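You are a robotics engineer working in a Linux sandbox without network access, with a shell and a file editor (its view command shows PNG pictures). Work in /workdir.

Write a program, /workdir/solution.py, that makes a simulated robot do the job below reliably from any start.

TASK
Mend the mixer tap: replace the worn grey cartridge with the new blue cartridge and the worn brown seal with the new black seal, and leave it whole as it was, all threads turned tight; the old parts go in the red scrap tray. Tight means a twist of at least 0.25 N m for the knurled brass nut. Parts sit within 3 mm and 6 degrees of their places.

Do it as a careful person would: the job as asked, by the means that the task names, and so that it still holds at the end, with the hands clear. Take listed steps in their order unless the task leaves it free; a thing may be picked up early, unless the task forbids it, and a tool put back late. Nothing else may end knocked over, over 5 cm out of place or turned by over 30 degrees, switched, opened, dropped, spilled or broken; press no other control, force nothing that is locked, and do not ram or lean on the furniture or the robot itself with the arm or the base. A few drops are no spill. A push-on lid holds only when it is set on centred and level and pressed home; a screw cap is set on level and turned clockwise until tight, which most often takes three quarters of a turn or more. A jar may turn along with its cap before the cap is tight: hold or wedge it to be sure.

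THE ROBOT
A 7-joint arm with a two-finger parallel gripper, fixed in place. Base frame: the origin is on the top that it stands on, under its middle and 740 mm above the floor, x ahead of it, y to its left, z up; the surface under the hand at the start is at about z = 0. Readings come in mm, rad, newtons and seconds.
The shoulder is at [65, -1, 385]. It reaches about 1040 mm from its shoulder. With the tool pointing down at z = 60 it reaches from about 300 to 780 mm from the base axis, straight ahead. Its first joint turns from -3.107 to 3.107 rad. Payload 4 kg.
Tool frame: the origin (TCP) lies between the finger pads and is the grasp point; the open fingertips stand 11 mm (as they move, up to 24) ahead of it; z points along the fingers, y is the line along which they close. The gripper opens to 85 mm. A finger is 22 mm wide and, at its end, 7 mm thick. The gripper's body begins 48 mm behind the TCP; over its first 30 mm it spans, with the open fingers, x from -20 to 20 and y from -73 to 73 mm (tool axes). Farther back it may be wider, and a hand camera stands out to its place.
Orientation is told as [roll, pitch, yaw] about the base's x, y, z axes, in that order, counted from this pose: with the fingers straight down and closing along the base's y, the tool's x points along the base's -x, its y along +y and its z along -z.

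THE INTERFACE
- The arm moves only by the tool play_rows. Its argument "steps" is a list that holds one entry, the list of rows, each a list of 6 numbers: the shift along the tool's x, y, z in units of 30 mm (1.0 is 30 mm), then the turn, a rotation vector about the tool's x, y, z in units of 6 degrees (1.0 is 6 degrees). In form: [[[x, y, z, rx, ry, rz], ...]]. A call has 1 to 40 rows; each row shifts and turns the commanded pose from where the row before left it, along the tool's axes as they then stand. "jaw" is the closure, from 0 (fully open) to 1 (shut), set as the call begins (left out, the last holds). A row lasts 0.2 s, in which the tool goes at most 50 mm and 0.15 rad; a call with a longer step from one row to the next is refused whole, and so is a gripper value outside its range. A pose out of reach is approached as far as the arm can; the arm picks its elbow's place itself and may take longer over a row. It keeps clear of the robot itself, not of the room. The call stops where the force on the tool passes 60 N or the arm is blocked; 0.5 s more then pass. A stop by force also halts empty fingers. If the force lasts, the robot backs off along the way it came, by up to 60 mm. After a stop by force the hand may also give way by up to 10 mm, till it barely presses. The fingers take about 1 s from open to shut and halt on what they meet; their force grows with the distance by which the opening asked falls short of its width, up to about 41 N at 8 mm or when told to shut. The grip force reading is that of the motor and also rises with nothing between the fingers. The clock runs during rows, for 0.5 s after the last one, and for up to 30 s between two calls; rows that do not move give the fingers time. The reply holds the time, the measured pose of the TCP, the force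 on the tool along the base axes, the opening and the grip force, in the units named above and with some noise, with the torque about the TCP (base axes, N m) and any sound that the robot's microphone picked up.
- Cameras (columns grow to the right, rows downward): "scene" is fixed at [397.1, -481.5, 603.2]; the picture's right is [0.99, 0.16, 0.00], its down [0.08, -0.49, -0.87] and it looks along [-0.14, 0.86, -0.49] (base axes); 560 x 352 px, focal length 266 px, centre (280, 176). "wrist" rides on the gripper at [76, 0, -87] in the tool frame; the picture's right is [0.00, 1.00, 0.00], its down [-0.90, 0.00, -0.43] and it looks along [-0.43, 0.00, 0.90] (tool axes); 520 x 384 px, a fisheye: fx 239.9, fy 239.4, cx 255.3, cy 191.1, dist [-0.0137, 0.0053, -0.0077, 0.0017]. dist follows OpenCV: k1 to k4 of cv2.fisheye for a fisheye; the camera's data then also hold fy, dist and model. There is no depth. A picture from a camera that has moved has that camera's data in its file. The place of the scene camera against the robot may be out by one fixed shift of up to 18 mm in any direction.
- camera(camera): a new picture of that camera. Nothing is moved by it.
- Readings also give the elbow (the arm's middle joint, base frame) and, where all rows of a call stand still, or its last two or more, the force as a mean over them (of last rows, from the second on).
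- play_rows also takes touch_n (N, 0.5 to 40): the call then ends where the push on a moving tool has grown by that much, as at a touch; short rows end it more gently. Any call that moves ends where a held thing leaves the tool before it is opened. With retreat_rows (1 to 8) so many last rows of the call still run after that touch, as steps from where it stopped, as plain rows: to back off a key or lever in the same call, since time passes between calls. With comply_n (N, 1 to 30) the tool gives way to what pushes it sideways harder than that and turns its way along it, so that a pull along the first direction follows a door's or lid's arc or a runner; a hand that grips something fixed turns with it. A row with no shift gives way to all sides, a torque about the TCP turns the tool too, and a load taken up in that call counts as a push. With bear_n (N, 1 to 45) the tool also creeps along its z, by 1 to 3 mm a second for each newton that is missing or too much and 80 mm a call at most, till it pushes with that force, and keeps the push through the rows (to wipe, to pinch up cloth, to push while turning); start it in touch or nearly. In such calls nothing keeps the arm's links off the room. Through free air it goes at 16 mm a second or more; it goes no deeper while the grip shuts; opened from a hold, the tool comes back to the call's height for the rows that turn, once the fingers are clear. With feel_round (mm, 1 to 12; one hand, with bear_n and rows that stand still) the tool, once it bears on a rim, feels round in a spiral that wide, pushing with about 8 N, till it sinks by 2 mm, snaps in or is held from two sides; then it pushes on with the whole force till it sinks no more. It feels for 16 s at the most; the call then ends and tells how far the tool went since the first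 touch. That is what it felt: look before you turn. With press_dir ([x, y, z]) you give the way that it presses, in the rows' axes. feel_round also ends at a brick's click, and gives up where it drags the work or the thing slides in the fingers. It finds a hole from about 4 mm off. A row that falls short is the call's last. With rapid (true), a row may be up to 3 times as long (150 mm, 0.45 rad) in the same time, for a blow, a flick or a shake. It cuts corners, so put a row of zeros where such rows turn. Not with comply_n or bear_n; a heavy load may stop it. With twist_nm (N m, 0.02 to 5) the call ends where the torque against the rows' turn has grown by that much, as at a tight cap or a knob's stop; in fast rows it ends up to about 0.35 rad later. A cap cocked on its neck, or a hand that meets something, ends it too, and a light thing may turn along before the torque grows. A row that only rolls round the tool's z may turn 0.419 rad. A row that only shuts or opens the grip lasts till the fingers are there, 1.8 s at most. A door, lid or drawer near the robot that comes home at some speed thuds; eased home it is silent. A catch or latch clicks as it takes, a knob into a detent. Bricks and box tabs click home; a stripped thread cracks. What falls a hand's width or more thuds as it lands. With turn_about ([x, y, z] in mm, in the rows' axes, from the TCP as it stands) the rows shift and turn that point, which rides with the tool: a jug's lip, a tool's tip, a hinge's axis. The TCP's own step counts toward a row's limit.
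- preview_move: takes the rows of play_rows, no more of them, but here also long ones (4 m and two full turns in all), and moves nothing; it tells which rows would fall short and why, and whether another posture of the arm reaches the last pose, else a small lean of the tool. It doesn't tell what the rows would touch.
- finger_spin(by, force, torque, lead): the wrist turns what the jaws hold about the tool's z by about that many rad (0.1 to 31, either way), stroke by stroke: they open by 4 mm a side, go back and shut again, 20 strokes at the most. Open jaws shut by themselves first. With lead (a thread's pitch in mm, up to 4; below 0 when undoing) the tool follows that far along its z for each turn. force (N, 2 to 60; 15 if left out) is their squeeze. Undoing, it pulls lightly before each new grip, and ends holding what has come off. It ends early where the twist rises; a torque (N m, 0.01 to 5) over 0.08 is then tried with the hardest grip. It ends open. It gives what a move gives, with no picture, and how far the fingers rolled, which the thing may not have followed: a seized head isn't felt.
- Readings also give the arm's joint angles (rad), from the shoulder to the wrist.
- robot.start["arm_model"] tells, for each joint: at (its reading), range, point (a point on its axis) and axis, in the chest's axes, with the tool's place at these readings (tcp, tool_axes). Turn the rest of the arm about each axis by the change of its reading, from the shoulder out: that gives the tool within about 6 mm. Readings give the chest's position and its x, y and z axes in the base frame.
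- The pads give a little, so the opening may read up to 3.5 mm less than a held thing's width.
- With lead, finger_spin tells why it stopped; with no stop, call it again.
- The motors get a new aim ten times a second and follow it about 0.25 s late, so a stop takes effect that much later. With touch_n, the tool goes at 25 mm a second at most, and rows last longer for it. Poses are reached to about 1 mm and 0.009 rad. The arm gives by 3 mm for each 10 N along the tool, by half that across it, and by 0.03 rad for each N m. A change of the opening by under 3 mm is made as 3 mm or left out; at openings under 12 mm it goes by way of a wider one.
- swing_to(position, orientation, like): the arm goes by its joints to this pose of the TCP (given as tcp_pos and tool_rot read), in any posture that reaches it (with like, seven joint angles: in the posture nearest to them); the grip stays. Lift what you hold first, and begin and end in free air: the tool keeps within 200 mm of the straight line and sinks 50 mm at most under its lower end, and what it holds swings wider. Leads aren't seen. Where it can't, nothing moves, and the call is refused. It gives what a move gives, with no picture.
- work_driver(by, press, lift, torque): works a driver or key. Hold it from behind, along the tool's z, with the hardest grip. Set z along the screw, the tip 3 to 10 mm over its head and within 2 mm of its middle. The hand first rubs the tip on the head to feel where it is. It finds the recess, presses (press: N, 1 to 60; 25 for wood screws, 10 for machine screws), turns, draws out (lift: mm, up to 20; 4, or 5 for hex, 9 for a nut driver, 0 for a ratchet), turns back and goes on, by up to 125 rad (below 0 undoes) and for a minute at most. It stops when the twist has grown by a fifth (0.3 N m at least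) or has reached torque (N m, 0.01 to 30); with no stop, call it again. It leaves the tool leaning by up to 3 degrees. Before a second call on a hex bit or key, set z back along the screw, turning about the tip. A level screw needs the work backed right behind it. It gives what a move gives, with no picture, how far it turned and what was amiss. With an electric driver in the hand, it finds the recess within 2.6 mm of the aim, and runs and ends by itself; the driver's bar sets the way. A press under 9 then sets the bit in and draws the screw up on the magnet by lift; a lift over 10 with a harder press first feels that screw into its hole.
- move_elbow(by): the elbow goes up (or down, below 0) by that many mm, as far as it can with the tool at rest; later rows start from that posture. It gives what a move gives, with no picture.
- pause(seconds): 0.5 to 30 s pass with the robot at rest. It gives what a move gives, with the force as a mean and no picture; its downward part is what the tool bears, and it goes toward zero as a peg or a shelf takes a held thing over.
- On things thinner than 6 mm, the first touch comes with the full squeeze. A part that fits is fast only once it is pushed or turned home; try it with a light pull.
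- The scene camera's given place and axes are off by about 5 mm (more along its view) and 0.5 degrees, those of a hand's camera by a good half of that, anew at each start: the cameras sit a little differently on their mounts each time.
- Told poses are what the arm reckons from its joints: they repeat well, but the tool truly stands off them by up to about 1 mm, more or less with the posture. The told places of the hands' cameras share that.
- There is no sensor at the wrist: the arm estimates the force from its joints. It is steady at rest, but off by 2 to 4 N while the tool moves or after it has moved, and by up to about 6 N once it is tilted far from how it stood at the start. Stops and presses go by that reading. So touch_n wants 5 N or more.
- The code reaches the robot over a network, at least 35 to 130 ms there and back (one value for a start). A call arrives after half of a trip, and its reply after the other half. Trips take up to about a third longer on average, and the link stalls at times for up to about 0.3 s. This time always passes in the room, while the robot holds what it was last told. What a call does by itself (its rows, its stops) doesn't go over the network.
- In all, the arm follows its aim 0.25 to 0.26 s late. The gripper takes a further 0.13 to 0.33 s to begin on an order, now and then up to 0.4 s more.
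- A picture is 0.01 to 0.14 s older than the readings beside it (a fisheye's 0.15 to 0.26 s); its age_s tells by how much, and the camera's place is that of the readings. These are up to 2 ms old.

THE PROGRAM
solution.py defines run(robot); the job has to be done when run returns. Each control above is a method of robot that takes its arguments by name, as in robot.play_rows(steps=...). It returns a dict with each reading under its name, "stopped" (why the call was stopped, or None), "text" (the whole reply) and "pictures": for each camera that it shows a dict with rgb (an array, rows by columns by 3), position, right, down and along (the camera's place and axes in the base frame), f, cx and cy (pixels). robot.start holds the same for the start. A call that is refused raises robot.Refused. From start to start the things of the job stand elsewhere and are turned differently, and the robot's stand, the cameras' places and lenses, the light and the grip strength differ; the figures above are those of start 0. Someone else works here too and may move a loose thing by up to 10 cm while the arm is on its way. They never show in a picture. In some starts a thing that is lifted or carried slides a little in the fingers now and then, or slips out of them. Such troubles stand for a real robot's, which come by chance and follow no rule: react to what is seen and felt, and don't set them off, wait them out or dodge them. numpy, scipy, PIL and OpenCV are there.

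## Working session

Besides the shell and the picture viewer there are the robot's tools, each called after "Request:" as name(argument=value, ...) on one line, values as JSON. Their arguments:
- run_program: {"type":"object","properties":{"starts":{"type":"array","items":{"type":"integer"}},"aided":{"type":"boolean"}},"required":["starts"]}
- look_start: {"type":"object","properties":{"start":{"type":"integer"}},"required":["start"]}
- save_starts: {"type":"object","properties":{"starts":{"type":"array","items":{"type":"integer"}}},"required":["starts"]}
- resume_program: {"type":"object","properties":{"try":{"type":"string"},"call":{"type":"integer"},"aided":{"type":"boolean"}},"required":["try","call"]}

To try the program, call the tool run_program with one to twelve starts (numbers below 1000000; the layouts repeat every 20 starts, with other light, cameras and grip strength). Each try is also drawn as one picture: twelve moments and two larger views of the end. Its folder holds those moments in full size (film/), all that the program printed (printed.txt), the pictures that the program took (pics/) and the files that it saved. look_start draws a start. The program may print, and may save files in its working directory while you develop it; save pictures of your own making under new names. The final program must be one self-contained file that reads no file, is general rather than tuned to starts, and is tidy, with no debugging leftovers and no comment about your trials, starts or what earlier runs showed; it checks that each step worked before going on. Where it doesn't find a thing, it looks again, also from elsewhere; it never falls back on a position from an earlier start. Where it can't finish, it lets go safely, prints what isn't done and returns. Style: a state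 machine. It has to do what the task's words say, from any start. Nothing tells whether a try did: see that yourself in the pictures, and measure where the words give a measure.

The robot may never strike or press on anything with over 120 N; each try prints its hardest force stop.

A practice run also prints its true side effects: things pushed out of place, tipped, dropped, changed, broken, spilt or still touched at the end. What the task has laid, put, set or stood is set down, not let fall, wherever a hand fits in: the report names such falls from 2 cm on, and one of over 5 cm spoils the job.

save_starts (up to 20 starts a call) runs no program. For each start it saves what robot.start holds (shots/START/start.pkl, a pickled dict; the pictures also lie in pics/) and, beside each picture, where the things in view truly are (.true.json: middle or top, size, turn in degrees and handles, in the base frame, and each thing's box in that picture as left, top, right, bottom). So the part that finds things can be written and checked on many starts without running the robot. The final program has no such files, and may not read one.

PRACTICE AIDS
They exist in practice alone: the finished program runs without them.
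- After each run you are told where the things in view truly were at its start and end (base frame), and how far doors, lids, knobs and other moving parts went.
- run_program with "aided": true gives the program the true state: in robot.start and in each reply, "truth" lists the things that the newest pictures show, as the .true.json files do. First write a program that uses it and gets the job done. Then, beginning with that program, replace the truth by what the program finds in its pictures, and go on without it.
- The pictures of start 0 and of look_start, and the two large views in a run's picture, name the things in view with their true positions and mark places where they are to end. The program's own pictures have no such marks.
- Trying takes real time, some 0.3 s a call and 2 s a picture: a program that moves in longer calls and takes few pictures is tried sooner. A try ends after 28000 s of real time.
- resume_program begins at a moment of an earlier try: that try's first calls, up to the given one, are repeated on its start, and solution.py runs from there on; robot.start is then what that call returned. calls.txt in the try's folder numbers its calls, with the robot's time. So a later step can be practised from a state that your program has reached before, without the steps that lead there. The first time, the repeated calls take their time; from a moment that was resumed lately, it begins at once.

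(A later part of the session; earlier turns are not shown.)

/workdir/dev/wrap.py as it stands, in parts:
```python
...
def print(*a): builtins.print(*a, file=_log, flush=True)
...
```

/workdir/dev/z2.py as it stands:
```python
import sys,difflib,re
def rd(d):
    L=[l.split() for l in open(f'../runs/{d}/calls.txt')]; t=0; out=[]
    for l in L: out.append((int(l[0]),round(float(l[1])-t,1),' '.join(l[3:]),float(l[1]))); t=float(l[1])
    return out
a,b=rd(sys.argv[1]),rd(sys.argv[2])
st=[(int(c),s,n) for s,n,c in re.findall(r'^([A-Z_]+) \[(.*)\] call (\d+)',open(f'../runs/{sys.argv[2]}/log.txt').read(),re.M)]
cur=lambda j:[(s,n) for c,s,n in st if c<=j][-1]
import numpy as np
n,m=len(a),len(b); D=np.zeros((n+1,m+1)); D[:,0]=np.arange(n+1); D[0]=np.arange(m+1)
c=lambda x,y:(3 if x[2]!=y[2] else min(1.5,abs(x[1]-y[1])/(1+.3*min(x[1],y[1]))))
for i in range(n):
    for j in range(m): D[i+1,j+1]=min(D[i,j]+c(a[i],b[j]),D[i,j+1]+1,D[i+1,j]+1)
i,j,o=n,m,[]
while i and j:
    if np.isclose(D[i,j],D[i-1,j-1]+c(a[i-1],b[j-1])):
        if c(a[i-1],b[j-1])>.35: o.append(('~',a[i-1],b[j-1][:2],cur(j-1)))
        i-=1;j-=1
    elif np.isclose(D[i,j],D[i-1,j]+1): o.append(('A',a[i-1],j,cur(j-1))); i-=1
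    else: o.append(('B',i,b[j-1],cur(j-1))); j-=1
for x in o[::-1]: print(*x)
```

```bash
cd /workdir/runs; ls | tail -30; for r in 054_start320 054_start322 054_start323; do echo == $r; awk '/^FIT/,/^LOCATE/' $r/log.txt | grep -E "^FIT|^PRESS|^TIGHTEN|touch_n|bear_n" | cut -c1-250; done
```

```text
041_start316
041_start317
041_start318
041_start319
042_start315
043_start315
044_start315
045_start315
046_start315
047_start315
048_start315
049_start315
050_start315
051_start315
052_start315
053_start315
054_start315
054_start320
054_start321
054_start322
054_start323
054_start324
054_start325
054_start335
054_start355
054_start375
054_start395
054_start415
055_start315
056_start315
== 054_start320
FIT [new cartridge] call 251 t 381.6
    .259 play_ 14 {'touch_n': 10} t 393.3 [  0.5   0.2 110.8] L0.1 F [0.1, -0.8, 6.9] Tz -0.09 w 22.1 q [ 0.1  0.7 -1.8] 
PRESS [new cartridge] call 260 t 394.1
    .264 play_ 5 {'touch_n': 10} t 400.4 [  0.9  -0.4 148.4] L0.3 F [1.5, 0.6, 1.0] Tz 0.06 w 0.0 q [ 0.1  0.8 -1.8] stopped in row 5: the force on the tool changed by as much as was aske
    .265 play_ 8 {'bear_n': 30.0} t 402.6 [  2.9   0.1 148.8] L0.2 F [-2.4, -5.5, 29.5] Tz 0.08 w 0.0 q [ 0.1  0.8 -1.8] 
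FIT [new seal] call 289 t 426.0
    .293 play_ 18 {'touch_n': 10} t 435.7 [  0.5   0.3 127.2] L0.4 F [0.7, 0.2, 0.2] Tz 0.18 w 32.0 q [ 0.1  0.7 -1.9] stopped in row 13: the force on the tool changed by as much as was ask
    .294 play_ 3 {'bear_n': 15.0, 'feel_round': 2} t 445.0 [  0.5   0.4 106.9] L0.7 F [0.2, 0.0, 1.4] Tz 0.08 w 32.0 q [ 0.1  0.7 -1.8] the tool went since the first touch: [0.1, 0.0, -20.3] | stopped in row 3: it sank and bears again, or is held fro
PRESS [new seal] call 294 t 445.0
    .298 play_ 12 {'touch_n': 10} t 452.2 [  0.1  -0.7 114.5] L0.1 F [0.7, -0.6, 2.1] Tz 0.09 w 25.2 q [ 0.1  0.7 -1.8] stopped in row 12: the force on the tool changed by as much as was ask
    .299 play_ 8 {'bear_n': 30.0} t 454.4 [  1.5  -0.6 113.5] L0.2 F [-3.1, -8.7, 30.2] Tz -0.07 w 27.9 q [ 0.1  0.7 -1.8] 
FIT [pressure ring] call 324 t 480.2
    .329 play_ 15 {'touch_n': 10} t 489.9 [ -0.2  -0.1 115.2] L0.2 F [-0.2, -1.9, 6.5] Tz 0.09 w 34.7 q [ 0.1  0.7 -1.8] 
PRESS [pressure ring] call 330 t 490.7
    .334 play_ 10 {'touch_n': 10} t 497.2 [  0.1   0.3 121.2] L0.3 F [1.0, -0.2, 0.9] Tz 0.01 w 24.8 q [ 0.1  0.7 -1.8] stopped in row 10: the force on the tool changed by as much as was ask
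    .335 play_ 8 {'bear_n': 30.0} t 500.1 [  1.6   0.7 121.1] L0.7 F [-3.0, -8.3, 31.2] Tz -0.04 w 22.1 q [ 0.1  0.7 -1.8] 
FIT [nut] call 359 t 525.6
    .365 play_ 20 {'touch_n': 10} t 537.9 [  0.4   0.4 104.6] L0.2 F [-0.6, -1.9, 6.9] Tz 0.15 w 44.9 q [ 0.1  0.7 -1.8] 
TIGHTEN [nut] call 366 t 538.6
PRESS [nut] call 416 t 633.1
    .420 play_ 9 {'touch_n': 10} t 643.7 [  0.7  -0.3 124.2] L0.3 F [0.8, -1.4, 1.5] Tz 0.08 w 24.8 q [-0.2  0.7 -2. ] stopped in row 9: the force on the tool changed by as much as was aske
    .421 play_ 8 {'bear_n': 30.0} t 646.6 [  1.2  -0.1 124.2] L0.1 F [-3.2, -10.8, 30.8] Tz 0.06 w 22.1 q [-0.1  0.7 -2. ] 
FIT [shroud] call 444 t 670.9
    .448 play_ 23 {'touch_n': 10} t 681.3 [ 0.6 -0.  96.7] L0.1 F [0.1, -1.5, 5.5] Tz -0.04 w 50.7 q [ 0.   0.7 -1.8] 
PRESS [shroud] call 449 t 682.1
    .453 play_ 7 {'touch_n': 10} t 688.7 [  0.4  -0.6 129.1] L0.0 F [1.7, -0.4, 0.6] Tz 0.1 w 24.8 q [ 0.1  0.7 -1.8] stopped in row 7: the force on the tool changed by as much as was aske
    .454 play_ 8 {'bear_n': 30.0} t 691.6 [  3.3  -0.3 127.9] L0.2 F [-0.4, -6.1, 29.2] Tz 0.18 w 31.3 q [ 0.1  0.7 -1.8] 
FIT [handle] call 478 t 718.0
    .484 play_ 10 {'touch_n': 10} t 727.1 [  0.6  -0.1 132.2] L0.3 F [0.7, -0.5, 5.9] Tz 0.13 w 42.2 q [ 0.   0.8 -1.9] 
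PRESS [handle] call 485 t 727.9
    .489 play_ 5 {'touch_n': 10} t 733.6 [ -0.5   0.9 155.3] L0.3 F [0.0, -0.5, 0.8] Tz 0.04 w 0.0 q [ 0.1  0.8 -1.9] stopped in row 5: the force on the tool changed by as much as was aske
    .490 play_ 8 {'bear_n': 30.0} t 735.8 [  0.1   0.8 155.1] L0.4 F [-4.8, -9.1, 30.6] Tz 0.1 w 0.0 q [ 0.1  0.8 -1.8] 
== 054_start322
FIT [new cartridge] call 254 t 402.3
    .263 play_ 14 {'touch_n': 10} t 415.0 [  0.2   0.5 111.3] L0.1 F [1.5, 1.2, 5.2] Tz 0.0 w 22.0 q [ 0.2  0.7 -1.9] 
PRESS [new cartridge] call 264 t 415.8
    .268 play_ 5 {'touch_n': 10} t 422.1 [  0.5  -0.2 148.6] L0.1 F [0.4, 0.4, 0.5] Tz 0.05 w 0.0 q [ 0.2  0.8 -1.9] stopped in row 5: the force on the tool changed by as much as was aske
    .269 play_ 8 {'bear_n': 30.0} t 424.3 [  2.6   0.6 148.7] L0.3 F [-7.0, 2.1, 30.5] Tz -0.03 w 0.0 q [ 0.2  0.8 -1.9] 
FIT [new seal] call 293 t 448.4
    .298 play_ 18 {'touch_n': 10} t 458.7 [  1.1   1.3 128.3] L0.1 F [2.6, -0.3, -0.5] Tz 0.15 w 32.8 q [ 0.   0.7 -2. ] stopped in row 13: the force on the tool changed by as much as was ask
    .299 play_ 3 {'bear_n': 15.0, 'feel_round': 2} t 475.9 [  1.    1.3 124.3] L0.3 F [0.1, 3.9, 6.8] Tz -0.22 w 32.8 q [ 0.1  0.7 -2. ] the tool went since the first touch: [-0.1, 0.0, -3.8]
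PRESS [new seal] call 300 t 476.7
    .304 play_ 12 {'touch_n': 10} t 482.3 [ -0.1  -0.  132. ] L0.2 F [-1.3, 1.6, 1.5] Tz -0.06 w 25.2 q [ 0.1  0.7 -2. ] stopped in row 7: the force on the tool changed by as much as was aske
    .305 play_ 8 {'bear_n': 30.0} t 484.5 [  0.9   0.3 113.8] L0.3 F [-7.3, 3.2, 28.8] Tz -0.08 w 26.8 q [ 0.1  0.7 -2. ] 
FIT [pressure ring] call 328 t 508.9
    .333 play_ 15 {'touch_n': 10} t 520.3 [  0.1  -0.4 115.2] L0.2 F [0.3, 1.9, 5.1] Tz 0.04 w 34.8 q [ 0.1  0.7 -1.9] 
PRESS [pressure ring] call 334 t 521.1
    .338 play_ 10 {'touch_n': 10} t 527.3 [ -0.9  -0.5 121.3] L0.1 F [0.5, 0.5, 1.6] Tz 0.06 w 24.8 q [ 0.1  0.7 -1.9] stopped in row 10: the force on the tool changed by as much as was ask
    .339 play_ 8 {'bear_n': 30.0} t 529.5 [  0.4  -0.4 121.1] L0.1 F [-8.8, 2.3, 29.2] Tz -0.07 w 23.2 q [ 0.1  0.7 -1.9] 
FIT [nut] call 363 t 553.1
    .368 play_ 20 {'touch_n': 10} t 563.8 [  0.3   0.7 105. ] L0.1 F [0.7, 1.2, 7.2] Tz 0.07 w 44.8 q [ 0.   0.7 -2. ] 
TIGHTEN [nut] call 369 t 564.6
PRESS [nut] call 421 t 662.0
    .425 play_ 9 {'touch_n': 10} t 672.5 [  0.9  -0.1 124.5] L0.2 F [0.3, 0.4, 1.5] Tz 0.05 w 24.8 q [-0.2  0.7 -2.2] stopped in row 9: the force on the tool changed by as much as was aske
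    .426 play_ 8 {'bear_n': 30.0} t 674.7 [  1.3   0.1 124.4] L0.2 F [-8.5, 1.3, 29.6] Tz 0.05 w 23.2 q [-0.2  0.7 -2.2] 
FIT [shroud] call 450 t 701.0
    .454 play_ 23 {'touch_n': 10} t 712.2 [ 0.   0.6 96.8] L0.2 F [0.0, 2.8, 5.5] Tz -0.08 w 50.8 q [ 0.   0.7 -2. ] 
PRESS [shroud] call 455 t 713.0
    .459 play_ 7 {'touch_n': 10} t 719.6 [  0.9  -0.1 129.1] L0.1 F [0.9, 1.3, 0.6] Tz -0.02 w 25.6 q [ 0.1  0.7 -2. ] stopped in row 7: the force on the tool changed by as much as was aske
    .460 play_ 8 {'bear_n': 30.0} t 722.3 [  2.4   0.6 129.1] L0.2 F [-5.3, 3.3, 32.4] Tz -0.04 w 23.6 q [ 0.1  0.7 -2. ] 
FIT [handle] call 485 t 753.1
    .491 play_ 10 {'touch_n': 10} t 762.5 [  0.1   0.8 133. ] L0.4 F [-1.4, 3.4, 4.8] Tz 0.0 w 42.0 q [ 0.5  0.8 -1.6] 
PRESS [handle] call 492 t 763.3
    .497 play_ 5 {'touch_n': 10} t 770.5 [ -0.5   0.1 155.3] L0.4 F [1.0, -0.4, 1.0] Tz 0.07 w 0.0 q [ 0.5  0.9 -1.6] stopped in row 5: the force on the tool changed by as much as was aske
    .498 play_ 8 {'bear_n': 30.0} t 772.6 [ -0.4   0.1 155.1] L0.4 F [-8.9, 2.0, 30.0] Tz 0.07 w 0.0 q [ 0.5  0.9 -1.6] 
== 054_start323
FIT [new cartridge] call 263 t 410.8
    .268 play_ 14 {'touch_n': 10} t 420.6 [  0.8   0.6 111.5] L0.1 F [-0.7, -0.5, 0.7] Tz 0.23 w 22.0 q [ 0.   0.6 -2.1] stopped in row 14: the force on the tool changed by as much as was ask
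PRESS [new cartridge] call 268 t 420.6
    .272 play_ 5 {'touch_n': 10} t 426.9 [  1.3   0.6 149.1] L0.2 F [-0.7, -1.3, 1.4] Tz 0.26 w 0.0 q [ 0.1  0.7 -2.1] stopped in row 5: the force on the tool changed by as much as was aske
    .273 play_ 8 {'bear_n': 30.0} t 429.1 [  2.3   1.6 149. ] L0.6 F [-6.7, -3.5, 30.1] Tz 0.22 w 0.0 q [ 0.1  0.7 -2.1] 
FIT [new seal] call 296 t 455.3
    .301 play_ 18 {'touch_n': 10} t 465.6 [  0.6  -0.  128.4] L0.2 F [-0.9, 0.4, -1.5] Tz 0.18 w 32.4 q [ 0.1  0.6 -2.1] stopped in row 13: the force on the tool changed by as much as was ask
    .302 play_ 3 {'bear_n': 15.0, 'feel_round': 2} t 482.9 [  0.7   0.8 125.9] L0.1 F [-3.6, -4.1, 9.3] Tz 0.0 w 32.4 q [ 0.1  0.6 -2.1] the tool went since the first touch: [0.1, 0.6, -2.7]
PRESS [new seal] call 303 t 483.7
    .307 play_ 12 {'touch_n': 10} t 489.5 [  0.7  -0.1 133.6] L0.0 F [-0.8, -1.4, 0.5] Tz 0.22 w 25.2 q [ 0.1  0.7 -2. ] stopped in row 7: the force on the tool changed by as much as was aske
    .308 play_ 8 {'bear_n': 30.0} t 492.2 [  1.3   0.2 114.6] L0.1 F [-6.7, -3.8, 27.3] Tz 0.27 w 25.6 q [ 0.1  0.6 -2. ] 
FIT [pressure ring] call 332 t 517.5
    .337 play_ 15 {'touch_n': 10} t 528.2 [  0.    0.7 114.8] L0.2 F [-2.3, -1.1, 5.4] Tz 0.11 w 34.8 q [ 0.   0.6 -2.1] 
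PRESS [pressure ring] call 338 t 529.0
    .342 play_ 10 {'touch_n': 10} t 536.1 [  0.2  -0.3 121.9] L0.3 F [-1.4, -1.1, 0.4] Tz 0.26 w 24.8 q [ 0.   0.6 -2.1] stopped in row 10: the force on the tool changed by as much as was ask
    .343 play_ 8 {'bear_n': 30.0} t 538.9 [  1.9   0.4 121.5] L0.1 F [-6.9, -6.2, 30.4] Tz 0.11 w 24.8 q [ 0.   0.6 -2.1] 
FIT [nut] call 365 t 562.0
    .371 play_ 20 {'touch_n': 10} t 574.6 [  1.    0.1 104.6] L0.1 F [1.4, 0.0, 5.4] Tz 0.17 w 44.8 q [ 0.   0.6 -2.1] 
TIGHTEN [nut] call 372 t 575.5
PRESS [nut] call 417 t 668.5
    .422 play_ 9 {'touch_n': 10} t 680.1 [ -0.4  -0.  125. ] L0.2 F [-1.7, 0.7, 1.0] Tz 0.15 w 24.8 q [-0.1  0.6 -2.3] stopped in row 9: the force on the tool changed by as much as was aske
    .423 play_ 8 {'bear_n': 30.0} t 682.4 [  0.7   0.5 124.8] L0.1 F [-8.7, -3.8, 30.6] Tz -0.12 w 22.8 q [-0.1  0.6 -2.3] 
FIT [shroud] call 446 t 706.4
    .453 play_ 23 {'touch_n': 10} t 717.6 [ -0.3   0.1 126.4] L0.1 F [-0.5, -0.8, 0.5] Tz 0.12 w 50.4 q [-0.1  0.6 -2.3] stopped in row 14: the force on the tool changed by as much as was ask
    .454 play_ 3 {'bear_n': 15.0, 'feel_round': 2} t 736.6 [ 0.4  1.7 94.4] L0.4 F [-1.9, -2.2, 8.9] Tz 0.23 w 50.0 q [-0.   0.6 -2.2] the tool went since the first touch: [0.4, 0.9, -1.8]
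PRESS [shroud] call 455 t 737.5
    .459 play_ 7 {'touch_n': 10} t 744.3 [ -0.3   0.2 129.7] L0.1 F [-1.3, 0.5, 0.9] Tz 0.17 w 25.2 q [-0.   0.6 -2.2] stopped in row 7: the force on the tool changed by as much as was aske
    .460 play_ 8 {'bear_n': 30.0} t 746.5 [  0.7   0.8 129.6] L0.3 F [-7.6, -2.9, 29.3] Tz 0.11 w 22.8 q [-0.   0.6 -2.2] 
FIT [handle] call 484 t 780.1
    .488 play_ 10 {'touch_n': 10} t 787.9 [  0.4   0.5 132.1] L0.2 F [-2.6, -1.8, 6.7] Tz 0.37 w 42.0 q [ 0.9  0.9 -1.4] 
PRESS [handle] call 489 t 788.7
    .493 play_ 5 {'touch_n': 10} t 794.9 [ -0.    0.3 156. ] L0.4 F [-1.1, -1.0, 1.5] Tz 0.28 w 0.0 q [ 0.9  1.  -1.4] stopped in row 5: the force on the tool changed by as much as was aske
    .494 play_ 8 {'bear_n': 30.0} t 797.1 [  0.1   0.2 155.9] L0.3 F [-9.3, -4.5, 30.6] Tz 0.33 w 0.0 q [ 0.9  1.  -1.4] 
```

```bash
cd /workdir/runs; for r in 04[2-9]_start315 05[0-3]_start315 055_start315 056_start315; do echo "== $r $(wc -l < $r/calls.txt) $(head -1 $r/calls.txt | cut -c1-100) .. $(tail -1 $r/calls.txt| cut -c1-100) $(stat -c %y $r/calls.txt | cut -c12-19)"; head -c 600 $r/printed.txt | tr '\n' ';'; echo; done; cat 041_start315/printed.txt
```

```text
== 042_start315 548 1 1.3 s play_rows .. 548 828.7 s play_rows 00:00:00
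left 0;
== 043_start315 515 1 1.3 s play_rows .. 515 793.8 s play_rows 00:00:00
clock: 793.8;tcp_pos: [399.5, -293.5, 163.9];tool_rot: [-0.001, -0.002, 0.675];ft_force: [-0.6, -1.9, -2.1];mean force: [-0.5, -1.7, -2.19];ft_torque: [0.38, -0.1, -0.19];width: 0.0;finger_force: 27.9;joint angles: [-0.204, 0.764, 0.798, 1.85, -0.728, 0.845, -1.093];elbow: [347.0, -67.0, 685.1];joints allow a turn about the tool's z of: [2.269, -5.76];chest position: [0.2, -0.0, 384.9];chest axes: [[1.0, 0.0, 0.0], [0.0, 1.0, 0.0], [0.0, 0.0, 1.0]];stops so far: 1, the hardest at 170 N;
== 044_start315 7 1 1.3 s play_rows .. 7 11.6 s play_rows 00:00:00
clock: 11.6;tcp_pos: [511.5, -424.5, 339.1];tool_rot: [0.002, -0.002, -1.492];ft_force: [-0.1, -1.1, -2.5];ft_torque: [0.11, -0.09, 0.08];width: 85.2;finger_force: 0.1;joint angles: [-0.733, 0.812, 0.061, 0.841, -0.045, 1.489, 2.429];elbow: [282.9, -209.0, 674.2];joints allow a turn about the tool's z of: [5.934, -0.698];chest position: [0.2, -0.0, 384.9];chest axes: [[1.0, 0.0, 0.0], [0.0, 1.0, 0.0], [0.0, 0.0, 1.0]];
== 045_start315 314 1 1.3 s play_rows .. 314 490.2 s play_rows 00:00:00
clock: 490.2;tcp_pos: [399.2, -294.5, 128.1];tool_rot: [0.0, 0.002, 0.644];ft_force: [-0.3, -0.9, -0.6];ft_torque: [0.13, 0.1, 0.08];width: 24.9;finger_force: 0.1;joint angles: [-0.295, 0.799, 0.646, 1.862, -0.707, 0.724, -1.148];elbow: [348.9, -95.0, 676.2];joints allow a turn about the tool's z of: [2.269, -5.76];chest position: [0.2, -0.0, 384.9];chest axes: [[1.0, 0.0, 0.0], [0.0, 1.0, 0.0], [0.0, 0.0, 1.0]];stopped in row 12: the force on the tool changed by as much as was asked; the commanded pose now lies on the row's line, as far along as the tool got;
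== 046_start315 363 1 1.3 s play_rows .. 363 559.0 s play_rows 00:00:00
tcp_pos: [399.5, -294.1, 169.7]; tool_rot: [0.004, -0.002, 0.672]; ft_force: [0.1, -1.3, -0.1]; ft_torque: [0.26, 0.14, 0.07]; width: 85.2; joint angles: [-0.698, 0.637, 0.03, 1.819, -0.03, 0.688, -1.724]; elbow: [248.9, -165.0, 723.2];
== 047_start315 444 1 1.3 s play_rows .. 444 699.8 s play_rows 00:00:00
tcp_pos: [400.4, -295.4, 124.1]; tool_rot: [-0.001, -0.002, 0.586]; ft_force: [-5.3, 1.6, 29.6]; ft_torque: [0.44, 0.44, 0.1]; width: 24.0; joint angles: [-0.691, 0.73, 0.042, 1.843, -0.054, 0.569, -1.789]; elbow: [273.0, -183.0, 698.1];
== 048_start315 481 1 1.3 s play_rows .. 481 748.6 s play_rows 00:00:00
tcp_pos: [401.0, -295.4, 128.9]; tool_rot: [-0.003, 0.0, 0.675]; ft_force: [-4.4, 2.5, 30.8]; ft_torque: [0.49, 0.31, 0.02]; width: 24.9; joint angles: [-0.677, 0.719, 0.059, 1.843, -0.072, 0.578, -1.686]; elbow: [273.0, -178.0, 701.1];
== 049_start315 510 1 1.3 s play_rows .. 510 786.5 s play_rows 00:00:00
tcp_pos: [399.8, -294.0, 156.7]; tool_rot: [0.002, -0.002, 0.67]; ft_force: [0.2, -1.6, -1.1]; ft_torque: [0.29, 0.23, -0.12]; width: 42.0; joint angles: [-0.208, 0.782, 0.792, 1.848, -0.744, 0.838, -1.087]; elbow: [351.9, -69.0, 680.2];
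== 050_start315 511 1 1.3 s play_rows .. 511 789.1 s play_rows 00:00:00
tcp_pos: [400.3, -293.6, 131.8]; tool_rot: [-0.005, -0.003, 0.67]; ft_force: [2.0, 0.7, 8.0]; ft_torque: [0.04, 0.19, 0.24]; width: 42.0; joint angles: [-0.234, 0.82, 0.747, 1.868, -0.794, 0.775, -1.047]; elbow: [360.9, -79.0, 669.2];
== 051_start315 513 1 1.3 s play_rows .. 513 791.3 s play_rows 00:00:00
tcp_pos: [399.6, -293.5, 131.3]; tool_rot: [-0.003, -0.003, 0.672]; ft_force: [-0.1, -0.8, 0.0]; ft_torque: [0.28, 0.07, 0.21]; width: 56.1; joint angles: [-0.236, 0.82, 0.745, 1.869, -0.794, 0.775, -1.045]; elbow: [361.0, -79.0, 668.1];
== 052_start315 514 1 1.3 s play_rows .. 514 792.5 s play_rows 00:00:00
tcp_pos: [399.8, -293.4, 163.1]; tool_rot: [-0.005, -0.003, 0.672]; ft_force: [0.3, -0.8, -2.0]; ft_torque: [0.26, 0.18, -0.16]; width: 56.1; joint angles: [-0.204, 0.764, 0.796, 1.852, -0.733, 0.84, -1.093]; elbow: [346.9, -67.0, 685.2];
== 053_start315 360 1 1.3 s play_rows .. 360 553.1 s move_elbow 00:00:00
tcp_pos: [400.9, -294.7, 172.2]; tool_rot: [-0.003, -0.005, 0.681]; ft_force: [-0.9, -0.6, -1.3]; ft_torque: [0.23, -0.09, 0.01]; width: 85.2; joint angles: [-0.422, 0.66, 0.443, 1.829, -0.407, 0.74, -1.374]; elbow: [294.9, -112.0, 715.2]; out of reach, approached as far as the arm can: row 1;
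== 055_start315 496 1 1.3 s play_rows .. 496 766.4 s play_rows 00:00:00
clock: 766.4; tcp_pos: [299.8, -248.6, 125.0]; tool_rot: [0.0, 0.0, 0.675]; ft_force: [0.0, 0.4, 0.3]; ft_torque: [0.13, 0.0, 0.14]; width: 56.4; joint angles: [-0.78, 0.606, 0.035, 2.194, -0.058, 0.344, -1.602]; elbow: [226.0, -172.0, 731.1];
== 056_start315 160 1 1.3 s play_rows .. 160 268.4 s play_rows 00:00:00
twist 1.3821796564761204;{'touch_n': 8} 14 58.8 [(2.9, '', np.float64(0.7), []), (3.6, '', np.float64(1.3), []), (2.8, '', np.float64(1.1), []), (2.9, '', np.float64(0.7), [])];{'touch_n': 8} 11 56.1 [(2.9, '', np.float64(0.5), []), (2.8, '', np.float64(0.5), []), (2.9, '', np.float64(1.1), []), (2.9, '', np.float64(0.4), [])];{'touch_n': 8} 8 52.8 [(2.8, '', np.float64(0.5), []), (2.9, '', np.float64(0.5), []), (2.8, '', np.float64(0.5), []), (2.9, '', np.float64(0.8), [])];{'touch_n': 8} 5 50.1 [(2.9, '', np.float64(0.1), []), (2.9, '', np.float64(0.6), []), (2.8, '', np.float64(0.4), []), (
The handle is set aside.
The shroud is set aside.
The nut is set aside.
The pressure ring is set aside.
The worn seal is in the scrap tray.
The worn cartridge is in the scrap tray.
The new cartridge is fitted.
The new seal is fitted.
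The pressure ring is fitted.
The nut is fitted.
The shroud is fitted.
The handle is fitted.
The worn seal is in the scrap tray.
The worn cartridge is in the scrap tray.
The tap is mended.
```

```bash
cd /workdir; sed -n '515p' runs/041_start315/calls.txt; cat > solution.py <<'E'
def run(robot):
    print(robot.start["text"].replace("\n", "; "))
E
python dev/z2.py 041_start315 045_start315 2>&1 | tail -8
```

```text
515 793.8 s play_rows
Traceback (most recent call last):
  File "/workdir/dev/z2.py", line 6, in <module>
    a,b=rd(sys.argv[1]),rd(sys.argv[2])
        ~~^^^^^^^^^^^^^
  File "/workdir/dev/z2.py", line 3, in rd
    L=[l.split() for l in open(f'../runs/{d}/calls.txt')]; t=0; out=[]
                          ~~~~^^^^^^^^^^^^^^^^^^^^^^^^^^
FileNotFoundError: [Errno 2] No such file or directory: '../runs/041_start315/calls.txt'
```

Request:
resume_program(try="043_start315", call=310)

```text
start 315: the program ran to its end; ended at 485 s after 0 calls; force stops 0; side effects: wj tap seal is still touched; picture: runs/057_start315/film.png
truly, at the start (base frame, mm): new blue cartridge middle [170.0, -235.0, 40.0], turned -69.0 degrees; new black seal middle [150.0, -181.0, 8.0], turned -69.0 degrees; chrome shroud middle [401.0, -294.0, 87.0], turned -51.0 degrees; mixer handle middle [376.0, -313.0, 119.0], turned -51.0 degrees; red scrap tray top [504.0, -454.0, 4.0], turned -51.0 degrees; tap leaflet middle [509.0, -138.0, 133.0], turned -55.0 degrees; basin mixer box middle [297.0, 251.0, 30.0], turned -48.0 degrees
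truly, at the end (base frame, mm): new blue cartridge middle [401.0, -294.0, 89.0], turned -51.0 degrees; new black seal middle [401.0, -294.0, 87.0], turned -116.0 degrees; pressure ring middle [415.0, -539.0, 4.0], turned 39.0 degrees; chrome shroud middle [382.0, -463.0, 19.0], turned -51.0 degrees; mixer handle middle [307.0, -241.0, 13.0], turned 9.0 degrees; knurled brass nut middle [332.0, -529.0, 16.0], turned -49.0 degrees; worn grey cartridge middle [510.0, -476.0, 40.0], turned -53.0 degrees; worn brown seal middle [505.0, -430.0, 8.0], turned -49.0 degrees; red scrap tray top [505.0, -455.0, 4.0], turned -51.0 degrees; tap leaflet middle [509.0, -138.0, 133.0], turned -55.0 degrees; red scrap tray middle [505.0, -455.0, 8.0], turned -51.0 degrees; spares tray middle [160.0, -207.0, 8.0], turned -69.0 degrees
clock: 485.4; tcp_pos: [399.9, -293.8, 106.6]; tool_rot: [0.002, 0.0, 0.677]; ft_force: [-0.6, -0.3, 0.4]; mean force: [-0.66, -0.11, 8.68]; ft_torque: [0.28, -0.02, 0.15]; width: 32.7; finger_force: 34.3; joint angles: [-0.321, 0.836, 0.602, 1.866, -0.737, 0.677, -1.096]; elbow: [357.0, -106.0, 664.1]; joints allow a turn about the tool's z of: [2.269, -5.76]; the tool went since the first touch: [-0.3, 0.4, -18.6]; chest position: [0.2, -0.0, 384.9]; chest axes: [[1.0, 0.0, 0.0], [0.0, 1.0, 0.0], [0.0, 0.0, 1.0]]; stopped in row 3: it sank and bears again, or is held from two sides; the commanded pose is now the measured one
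```

```bash
cd /workdir/dev; python - <<'E'
def rd(d):
    L=[l.split() for l in open(f'../runs/{d}/calls.txt')]; t=0; out=[]
    for l in L:
        out.append((int(l[0]), round(float(l[1])-t,1), l[3])); t=float(l[1])
    return out
a,b=rd('041_start315'),rd('052_start315')
for x,y in zip(a,b):
    if abs(x[1]-y[1])>0.15: print(x,y)
print(' '.join(f'{n}:{d}{k[0] if k[0]!="p" else ""}' for n,d,k in a[308:520]))
E
```

```text
(510, 0.8, 'play_rows') (510, 1.1, 'play_rows')
309:3.4 310:14.3 311:1.5 312:1.4 313:1.4 314:3.2 315:2.2 316:1.3 317:0.7 318:1.8 319:1.6 320:0.8 321:2.1m 322:0.7 323:0.1c 324:0.9 325:2.5 326:0.8 327:0.1c 328:1.2 329:0.8 330:0.1c 331:2.8 332:3.0 333:2.5s 334:0.8 335:0.1c 336:2.5 337:1.6 338:0.8 339:0.1c 340:5.1 341:0.8 342:0.1c 343:0.9 344:0.8 345:0.8 346:0.7 347:3.6 348:0.9 349:1.2 350:1.1 351:1.4 352:2.9 353:2.7 354:1.9 355:0.8 356:0.8 357:1.8 358:1.3 359:0.8 360:1.4m 361:2.1 362:2.0s 363:1.8 364:0.8 365:0.1c 366:0.9 367:1.8 368:0.8 369:0.1c 370:1.2 371:0.8 372:0.1c 373:3.0 374:1.0 375:0.8 376:0.1c 377:2.5 378:1.7 379:0.8 380:0.1c 381:4.9 382:0.8 383:0.1c 384:0.9 385:0.8 386:4.5 387:0.9 388:1.1 389:3.1 390:0.8 391:2.3 392:2.9 393:1.1 394:3.1 395:0.8 396:1.9 397:2.9 398:1.4 399:2.8 400:0.8 401:1.7 402:2.9 403:1.1 404:3.0 405:0.8 406:1.9 407:2.9 408:1.2 409:2.8 410:0.8 411:2.0 412:2.9 413:1.4 414:3.0 415:0.8 416:0.8 417:1.9 418:2.9 419:1.4 420:3.0 421:0.8 422:1.9 423:2.9 424:1.4 425:2.9 426:0.8 427:1.9 428:2.9 429:1.2 430:3.0 431:0.8 432:1.8 433:1.0 434:1.2 435:0.8 436:0.7 437:0.8 438:1.9 439:2.8 440:1.2 441:4.8 442:1.6 443:2.6 444:2.1 445:1.2 446:0.8 447:1.8 448:1.4 449:0.8 450:0.9s 451:0.8 452:0.1c 453:0.9 454:2.0 455:0.8 456:0.1c 457:1.2 458:0.8 459:0.1c 460:3.3 461:1.0 462:0.8 463:0.1c 464:2.7 465:1.9 466:0.8 467:0.1c 468:4.4 469:0.8 470:0.1c 471:0.9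 472:0.8 473:0.7 474:0.8 475:5.2 476:0.8 477:1.4 478:1.6 479:1.4 480:2.2 481:2.2 482:1.0 483:0.8 484:1.8 485:1.4 486:0.8 487:0.8 488:0.1c 489:0.9 490:1.7 491:0.7 492:0.1c 493:1.3 494:0.8 495:0.1c 496:5.6 497:2.4 498:4.8s 499:0.8 500:0.1c 501:2.5 502:1.7 503:0.9 504:0.1c 505:3.9 506:0.8 507:0.2c 508:0.9 509:0.7 510:0.8 511:2.6 512:0.8 513:1.4 514:1.2 515:1.6 516:1.7 517:2.2 518:1.3 519:0.8 520:0.8
```

Request:
resume_program(try="041_start315", call=515)

```text
start 315: the program ran to its end; ended at 794 s after 0 calls; force stops 1, the hardest at 170 N; side effects: none; picture: runs/058_start315/film.png
truly, at the start (base frame, mm): new blue cartridge middle [170.0, -235.0, 40.0], turned -69.0 degrees; new black seal middle [150.0, -181.0, 8.0], turned -69.0 degrees; chrome shroud middle [401.0, -294.0, 87.0], turned -51.0 degrees; mixer handle middle [376.0, -313.0, 119.0], turned -51.0 degrees; red scrap tray top [504.0, -454.0, 4.0], turned -51.0 degrees; tap leaflet middle [509.0, -138.0, 133.0], turned -55.0 degrees; basin mixer box middle [297.0, 251.0, 30.0], turned -48.0 degrees
truly, at the end (base frame, mm): chrome shroud middle [401.0, -295.0, 87.0], turned -51.0 degrees; mixer handle middle [376.0, -313.0, 119.0], turned -51.0 degrees; worn grey cartridge middle [510.0, -476.0, 40.0], turned -53.0 degrees; worn brown seal middle [505.0, -430.0, 8.0], turned -49.0 degrees; red scrap tray top [505.0, -455.0, 4.0], turned -51.0 degrees; tap leaflet middle [509.0, -138.0, 133.0], turned -55.0 degrees; red scrap tray middle [505.0, -455.0, 8.0], turned -51.0 degrees; spares tray middle [160.0, -207.0, 8.0], turned -69.0 degrees
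clock: 793.8; tcp_pos: [399.5, -293.5, 163.9]; tool_rot: [-0.001, -0.002, 0.675]; ft_force: [-0.6, -1.9, -2.1]; mean force: [-0.5, -1.7, -2.19]; ft_torque: [0.38, -0.1, -0.19]; width: 0.0; finger_force: 27.9; joint angles: [-0.204, 0.764, 0.798, 1.85, -0.728, 0.845, -1.093]; elbow: [347.0, -67.0, 685.1]; joints allow a turn about the tool's z of: [2.269, -5.76]; chest position: [0.2, -0.0, 384.9]; chest axes: [[1.0, 0.0, 0.0], [0.0, 1.0, 0.0], [0.0, 0.0, 1.0]]; stops so far: 1, the hardest at 170 N
```

```bash
cd /workdir/runs; for n in 314 360 363 444 481 510 511 513 514; do echo $(sed -n "${n}p" 041_start315/calls.txt) "|" $(sed -n "${n}p" 042_start315/calls.txt); done
```

```text
314 492.9 s play_rows | 314 471.1 s play_rows
360 556.6 s move_elbow | 360 553.4 s play_rows
363 562.5 s play_rows | 363 557.4 s move_elbow
444 700.0 s play_rows | 444 695.9 s play_rows
481 747.7 s play_rows | 481 741.4 s play_rows
510 786.2 s play_rows | 510 781.1 s camera
511 788.8 s play_rows | 511 785.0 s play_rows
513 791.0 s play_rows | 513 785.9 s camera
514 792.2 s play_rows | 514 786.9 s play_rows
```

Request:
resume_program(try="058_start315", call=440)

```text
start 315: the program ran to its end; ended at 689 s after 0 calls; force stops 0; side effects: none; picture: runs/059_start315/film.png
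truly, at the start (base frame, mm): new blue cartridge middle [170.0, -235.0, 40.0], turned -69.0 degrees; new black seal middle [150.0, -181.0, 8.0], turned -69.0 degrees; chrome shroud middle [401.0, -294.0, 87.0], turned -51.0 degrees; mixer handle middle [376.0, -313.0, 119.0], turned -51.0 degrees; red scrap tray top [504.0, -454.0, 4.0], turned -51.0 degrees; tap leaflet middle [509.0, -138.0, 133.0], turned -55.0 degrees; basin mixer box middle [297.0, 251.0, 30.0], turned -48.0 degrees
truly, at the end (base frame, mm): new blue cartridge middle [401.0, -294.0, 89.0], turned -51.0 degrees; chrome shroud middle [382.0, -463.0, 19.0], turned -51.0 degrees; mixer handle middle [307.0, -241.0, 13.0], turned 9.0 degrees; knurled brass nut middle [401.0, -294.0, 85.0], turned -53.0 degrees; worn grey cartridge middle [510.0, -476.0, 40.0], turned -53.0 degrees; worn brown seal middle [505.0, -430.0, 8.0], turned -49.0 degrees; red scrap tray top [505.0, -455.0, 4.0], turned -51.0 degrees; tap leaflet middle [509.0, -138.0, 133.0], turned -55.0 degrees; red scrap tray middle [505.0, -455.0, 8.0], turned -51.0 degrees; spares tray middle [160.0, -207.0, 8.0], turned -69.0 degrees
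clock: 688.9; tcp_pos: [399.3, -294.0, 98.4]; tool_rot: [0.0, 0.002, -2.683]; ft_force: [0.2, 1.2, -0.9]; mean force: [0.23, 0.94, -0.71]; ft_torque: [0.01, 0.13, -0.12]; width: 59.1; finger_force: 0.1; joint angles: [-1.218, 0.976, -0.805, 1.833, 0.988, 0.794, 0.333]; elbow: [173.0, -327.0, 624.1]; joints allow a turn about the tool's z of: [5.236, -2.967]; chest position: [0.2, -0.0, 384.9]; chest axes: [[1.0, 0.0, 0.0], [0.0, 1.0, 0.0], [0.0, 0.0, 1.0]]
```

Request:
resume_program(try="041_start315", call=498)

```text
start 315: the program ran to its end; ended at 773 s after 0 calls; force stops 0; side effects: none; picture: runs/060_start315/film.png
truly, at the start (base frame, mm): new blue cartridge middle [170.0, -235.0, 40.0], turned -69.0 degrees; new black seal middle [150.0, -181.0, 8.0], turned -69.0 degrees; chrome shroud middle [401.0, -294.0, 87.0], turned -51.0 degrees; mixer handle middle [376.0, -313.0, 119.0], turned -51.0 degrees; red scrap tray top [504.0, -454.0, 4.0], turned -51.0 degrees; tap leaflet middle [509.0, -138.0, 133.0], turned -55.0 degrees; basin mixer box middle [297.0, 251.0, 30.0], turned -48.0 degrees
truly, at the end (base frame, mm): new blue cartridge middle [401.0, -294.0, 89.0], turned -50.0 degrees; chrome shroud middle [401.0, -295.0, 87.0], turned -42.0 degrees; mixer handle middle [307.0, -242.0, 13.0], turned 9.0 degrees; worn grey cartridge middle [509.0, -476.0, 40.0], turned -54.0 degrees; worn brown seal middle [503.0, -426.0, 8.0], turned -40.0 degrees; red scrap tray top [504.0, -455.0, 4.0], turned -51.0 degrees; spares tray middle [160.0, -207.0, 8.0], turned -69.0 degrees; tap leaflet middle [509.0, -138.0, 133.0], turned -55.0 degrees; red scrap tray middle [504.0, -455.0, 8.0], turned -51.0 degrees
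clock: 772.9; tcp_pos: [301.6, -210.0, 65.4]; tool_rot: [-0.001, 0.0, 1.733]; ft_force: [0.3, -0.6, -1.0]; ft_torque: [0.15, 0.09, -0.01]; width: 56.4; finger_force: 0.1; joint angles: [-0.637, 0.766, 0.113, 2.29, -0.738, 0.119, 0.044]; elbow: [291.9, -178.0, 688.2]; chest position: [0.2, -0.0, 384.9]; chest axes: [[1.0, 0.0, 0.0], [0.0, 1.0, 0.0], [0.0, 0.0, 1.0]]
```

Request:
resume_program(try="041_start315", call=515)

```text
start 315: the program ran to its end; ended at 794 s after 0 calls; force stops 0; side effects: none; picture: runs/061_start315/film.png
truly, at the start (base frame, mm): new blue cartridge middle [170.0, -235.0, 40.0], turned -69.0 degrees; new black seal middle [150.0, -181.0, 8.0], turned -69.0 degrees; chrome shroud middle [401.0, -294.0, 87.0], turned -51.0 degrees; mixer handle middle [376.0, -313.0, 119.0], turned -51.0 degrees; red scrap tray top [504.0, -454.0, 4.0], turned -51.0 degrees; tap leaflet middle [509.0, -138.0, 133.0], turned -55.0 degrees; basin mixer box middle [297.0, 251.0, 30.0], turned -48.0 degrees
truly, at the end (base frame, mm): chrome shroud middle [401.0, -295.0, 87.0], turned -51.0 degrees; mixer handle middle [376.0, -313.0, 119.0], turned -51.0 degrees; worn grey cartridge middle [510.0, -476.0, 40.0], turned -53.0 degrees; worn brown seal middle [505.0, -430.0, 8.0], turned -49.0 degrees; red scrap tray top [505.0, -455.0, 4.0], turned -51.0 degrees; tap leaflet middle [509.0, -138.0, 133.0], turned -55.0 degrees; red scrap tray middle [505.0, -455.0, 8.0], turned -51.0 degrees; spares tray middle [160.0, -207.0, 8.0], turned -69.0 degrees
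clock: 793.8; tcp_pos: [399.5, -293.5, 163.9]; tool_rot: [-0.001, -0.002, 0.675]; ft_force: [-0.6, -1.9, -2.1]; mean force: [-0.5, -1.7, -2.19]; ft_torque: [0.38, -0.1, -0.19]; width: 0.0; finger_force: 27.9; joint angles: [-0.204, 0.764, 0.798, 1.85, -0.728, 0.845, -1.093]; elbow: [347.0, -67.0, 685.1]; joints allow a turn about the tool's z of: [2.269, -5.76]; chest position: [0.2, -0.0, 384.9]; chest axes: [[1.0, 0.0, 0.0], [0.0, 1.0, 0.0], [0.0, 0.0, 1.0]]; stops so far: 1, the hardest at 170 N
```

Request:
resume_program(try="061_start315", call=498)

```text
start 315: the program ran to its end; ended at 773 s after 0 calls; force stops 0; side effects: none; picture: runs/062_start315/film.png
truly, at the start (base frame, mm): new blue cartridge middle [170.0, -235.0, 40.0], turned -69.0 degrees; new black seal middle [150.0, -181.0, 8.0], turned -69.0 degrees; chrome shroud middle [401.0, -294.0, 87.0], turned -51.0 degrees; mixer handle middle [376.0, -313.0, 119.0], turned -51.0 degrees; red scrap tray top [504.0, -454.0, 4.0], turned -51.0 degrees; tap leaflet middle [509.0, -138.0, 133.0], turned -55.0 degrees; basin mixer box middle [297.0, 251.0, 30.0], turned -48.0 degrees
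truly, at the end (base frame, mm): new blue cartridge middle [401.0, -294.0, 89.0], turned -50.0 degrees; chrome shroud middle [401.0, -295.0, 87.0], turned -42.0 degrees; mixer handle middle [307.0, -242.0, 13.0], turned 9.0 degrees; worn grey cartridge middle [509.0, -476.0, 40.0], turned -54.0 degrees; worn brown seal middle [503.0, -426.0, 8.0], turned -40.0 degrees; red scrap tray top [504.0, -455.0, 4.0], turned -51.0 degrees; spares tray middle [160.0, -207.0, 8.0], turned -69.0 degrees; tap leaflet middle [509.0, -138.0, 133.0], turned -55.0 degrees; red scrap tray middle [504.0, -455.0, 8.0], turned -51.0 degrees
clock: 772.9; tcp_pos: [301.6, -210.0, 65.4]; tool_rot: [-0.001, 0.0, 1.733]; ft_force: [0.3, -0.6, -1.0]; ft_torque: [0.15, 0.09, -0.01]; width: 56.4; finger_force: 0.1; joint angles: [-0.637, 0.766, 0.113, 2.29, -0.738, 0.119, 0.044]; elbow: [291.9, -178.0, 688.2]; chest position: [0.2, -0.0, 384.9]; chest axes: [[1.0, 0.0, 0.0], [0.0, 1.0, 0.0], [0.0, 0.0, 1.0]]
```

```bash
cd /workdir/runs; sed -n '498p' 041_start315/calls.txt; ls -la --time-style=full-iso -d 05[7-9]* 06*; ls 041_start315/pics | tail -20; ls 041_start315/film
```

```text
498 772.8 s swing_to
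drwxr-xr-x 3 agent agent 4096 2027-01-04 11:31:26.370991046 +0000 057_start315
drwxr-xr-x 3 agent agent 4096 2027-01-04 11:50:41.151039753 +0000 058_start315
drwxr-xr-x 3 agent agent 4096 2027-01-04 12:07:53.583083299 +0000 059_start315
drwxr-xr-x 3 agent agent 4096 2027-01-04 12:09:18.967086900 +0000 060_start315
drwxr-xr-x 3 agent agent 4096 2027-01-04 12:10:27.475089790 +0000 061_start315
drwxr-xr-x 3 agent agent 4096 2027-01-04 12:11:37.811092756 +0000 062_start315
542_wrist.json
542_wrist.png
545_wrist.json
545_wrist.png
550_wrist.json
550_wrist.png
554_wrist.json
554_wrist.png
558_wrist.json
558_wrist.png
578_wrist.json
578_wrist.png
582_wrist.json
582_wrist.png
585_wrist.json
585_wrist.png
589_wrist.json
589_wrist.png
592_wrist.json
592_wrist.png
00_0s.png
01_46s.png
02_70s.png
03_113s.png
04_161s.png
05_202s.png
06_280s.png
07_350s.png
08_485s.png
09_669s.png
10_743s.png
11_826s.png
```

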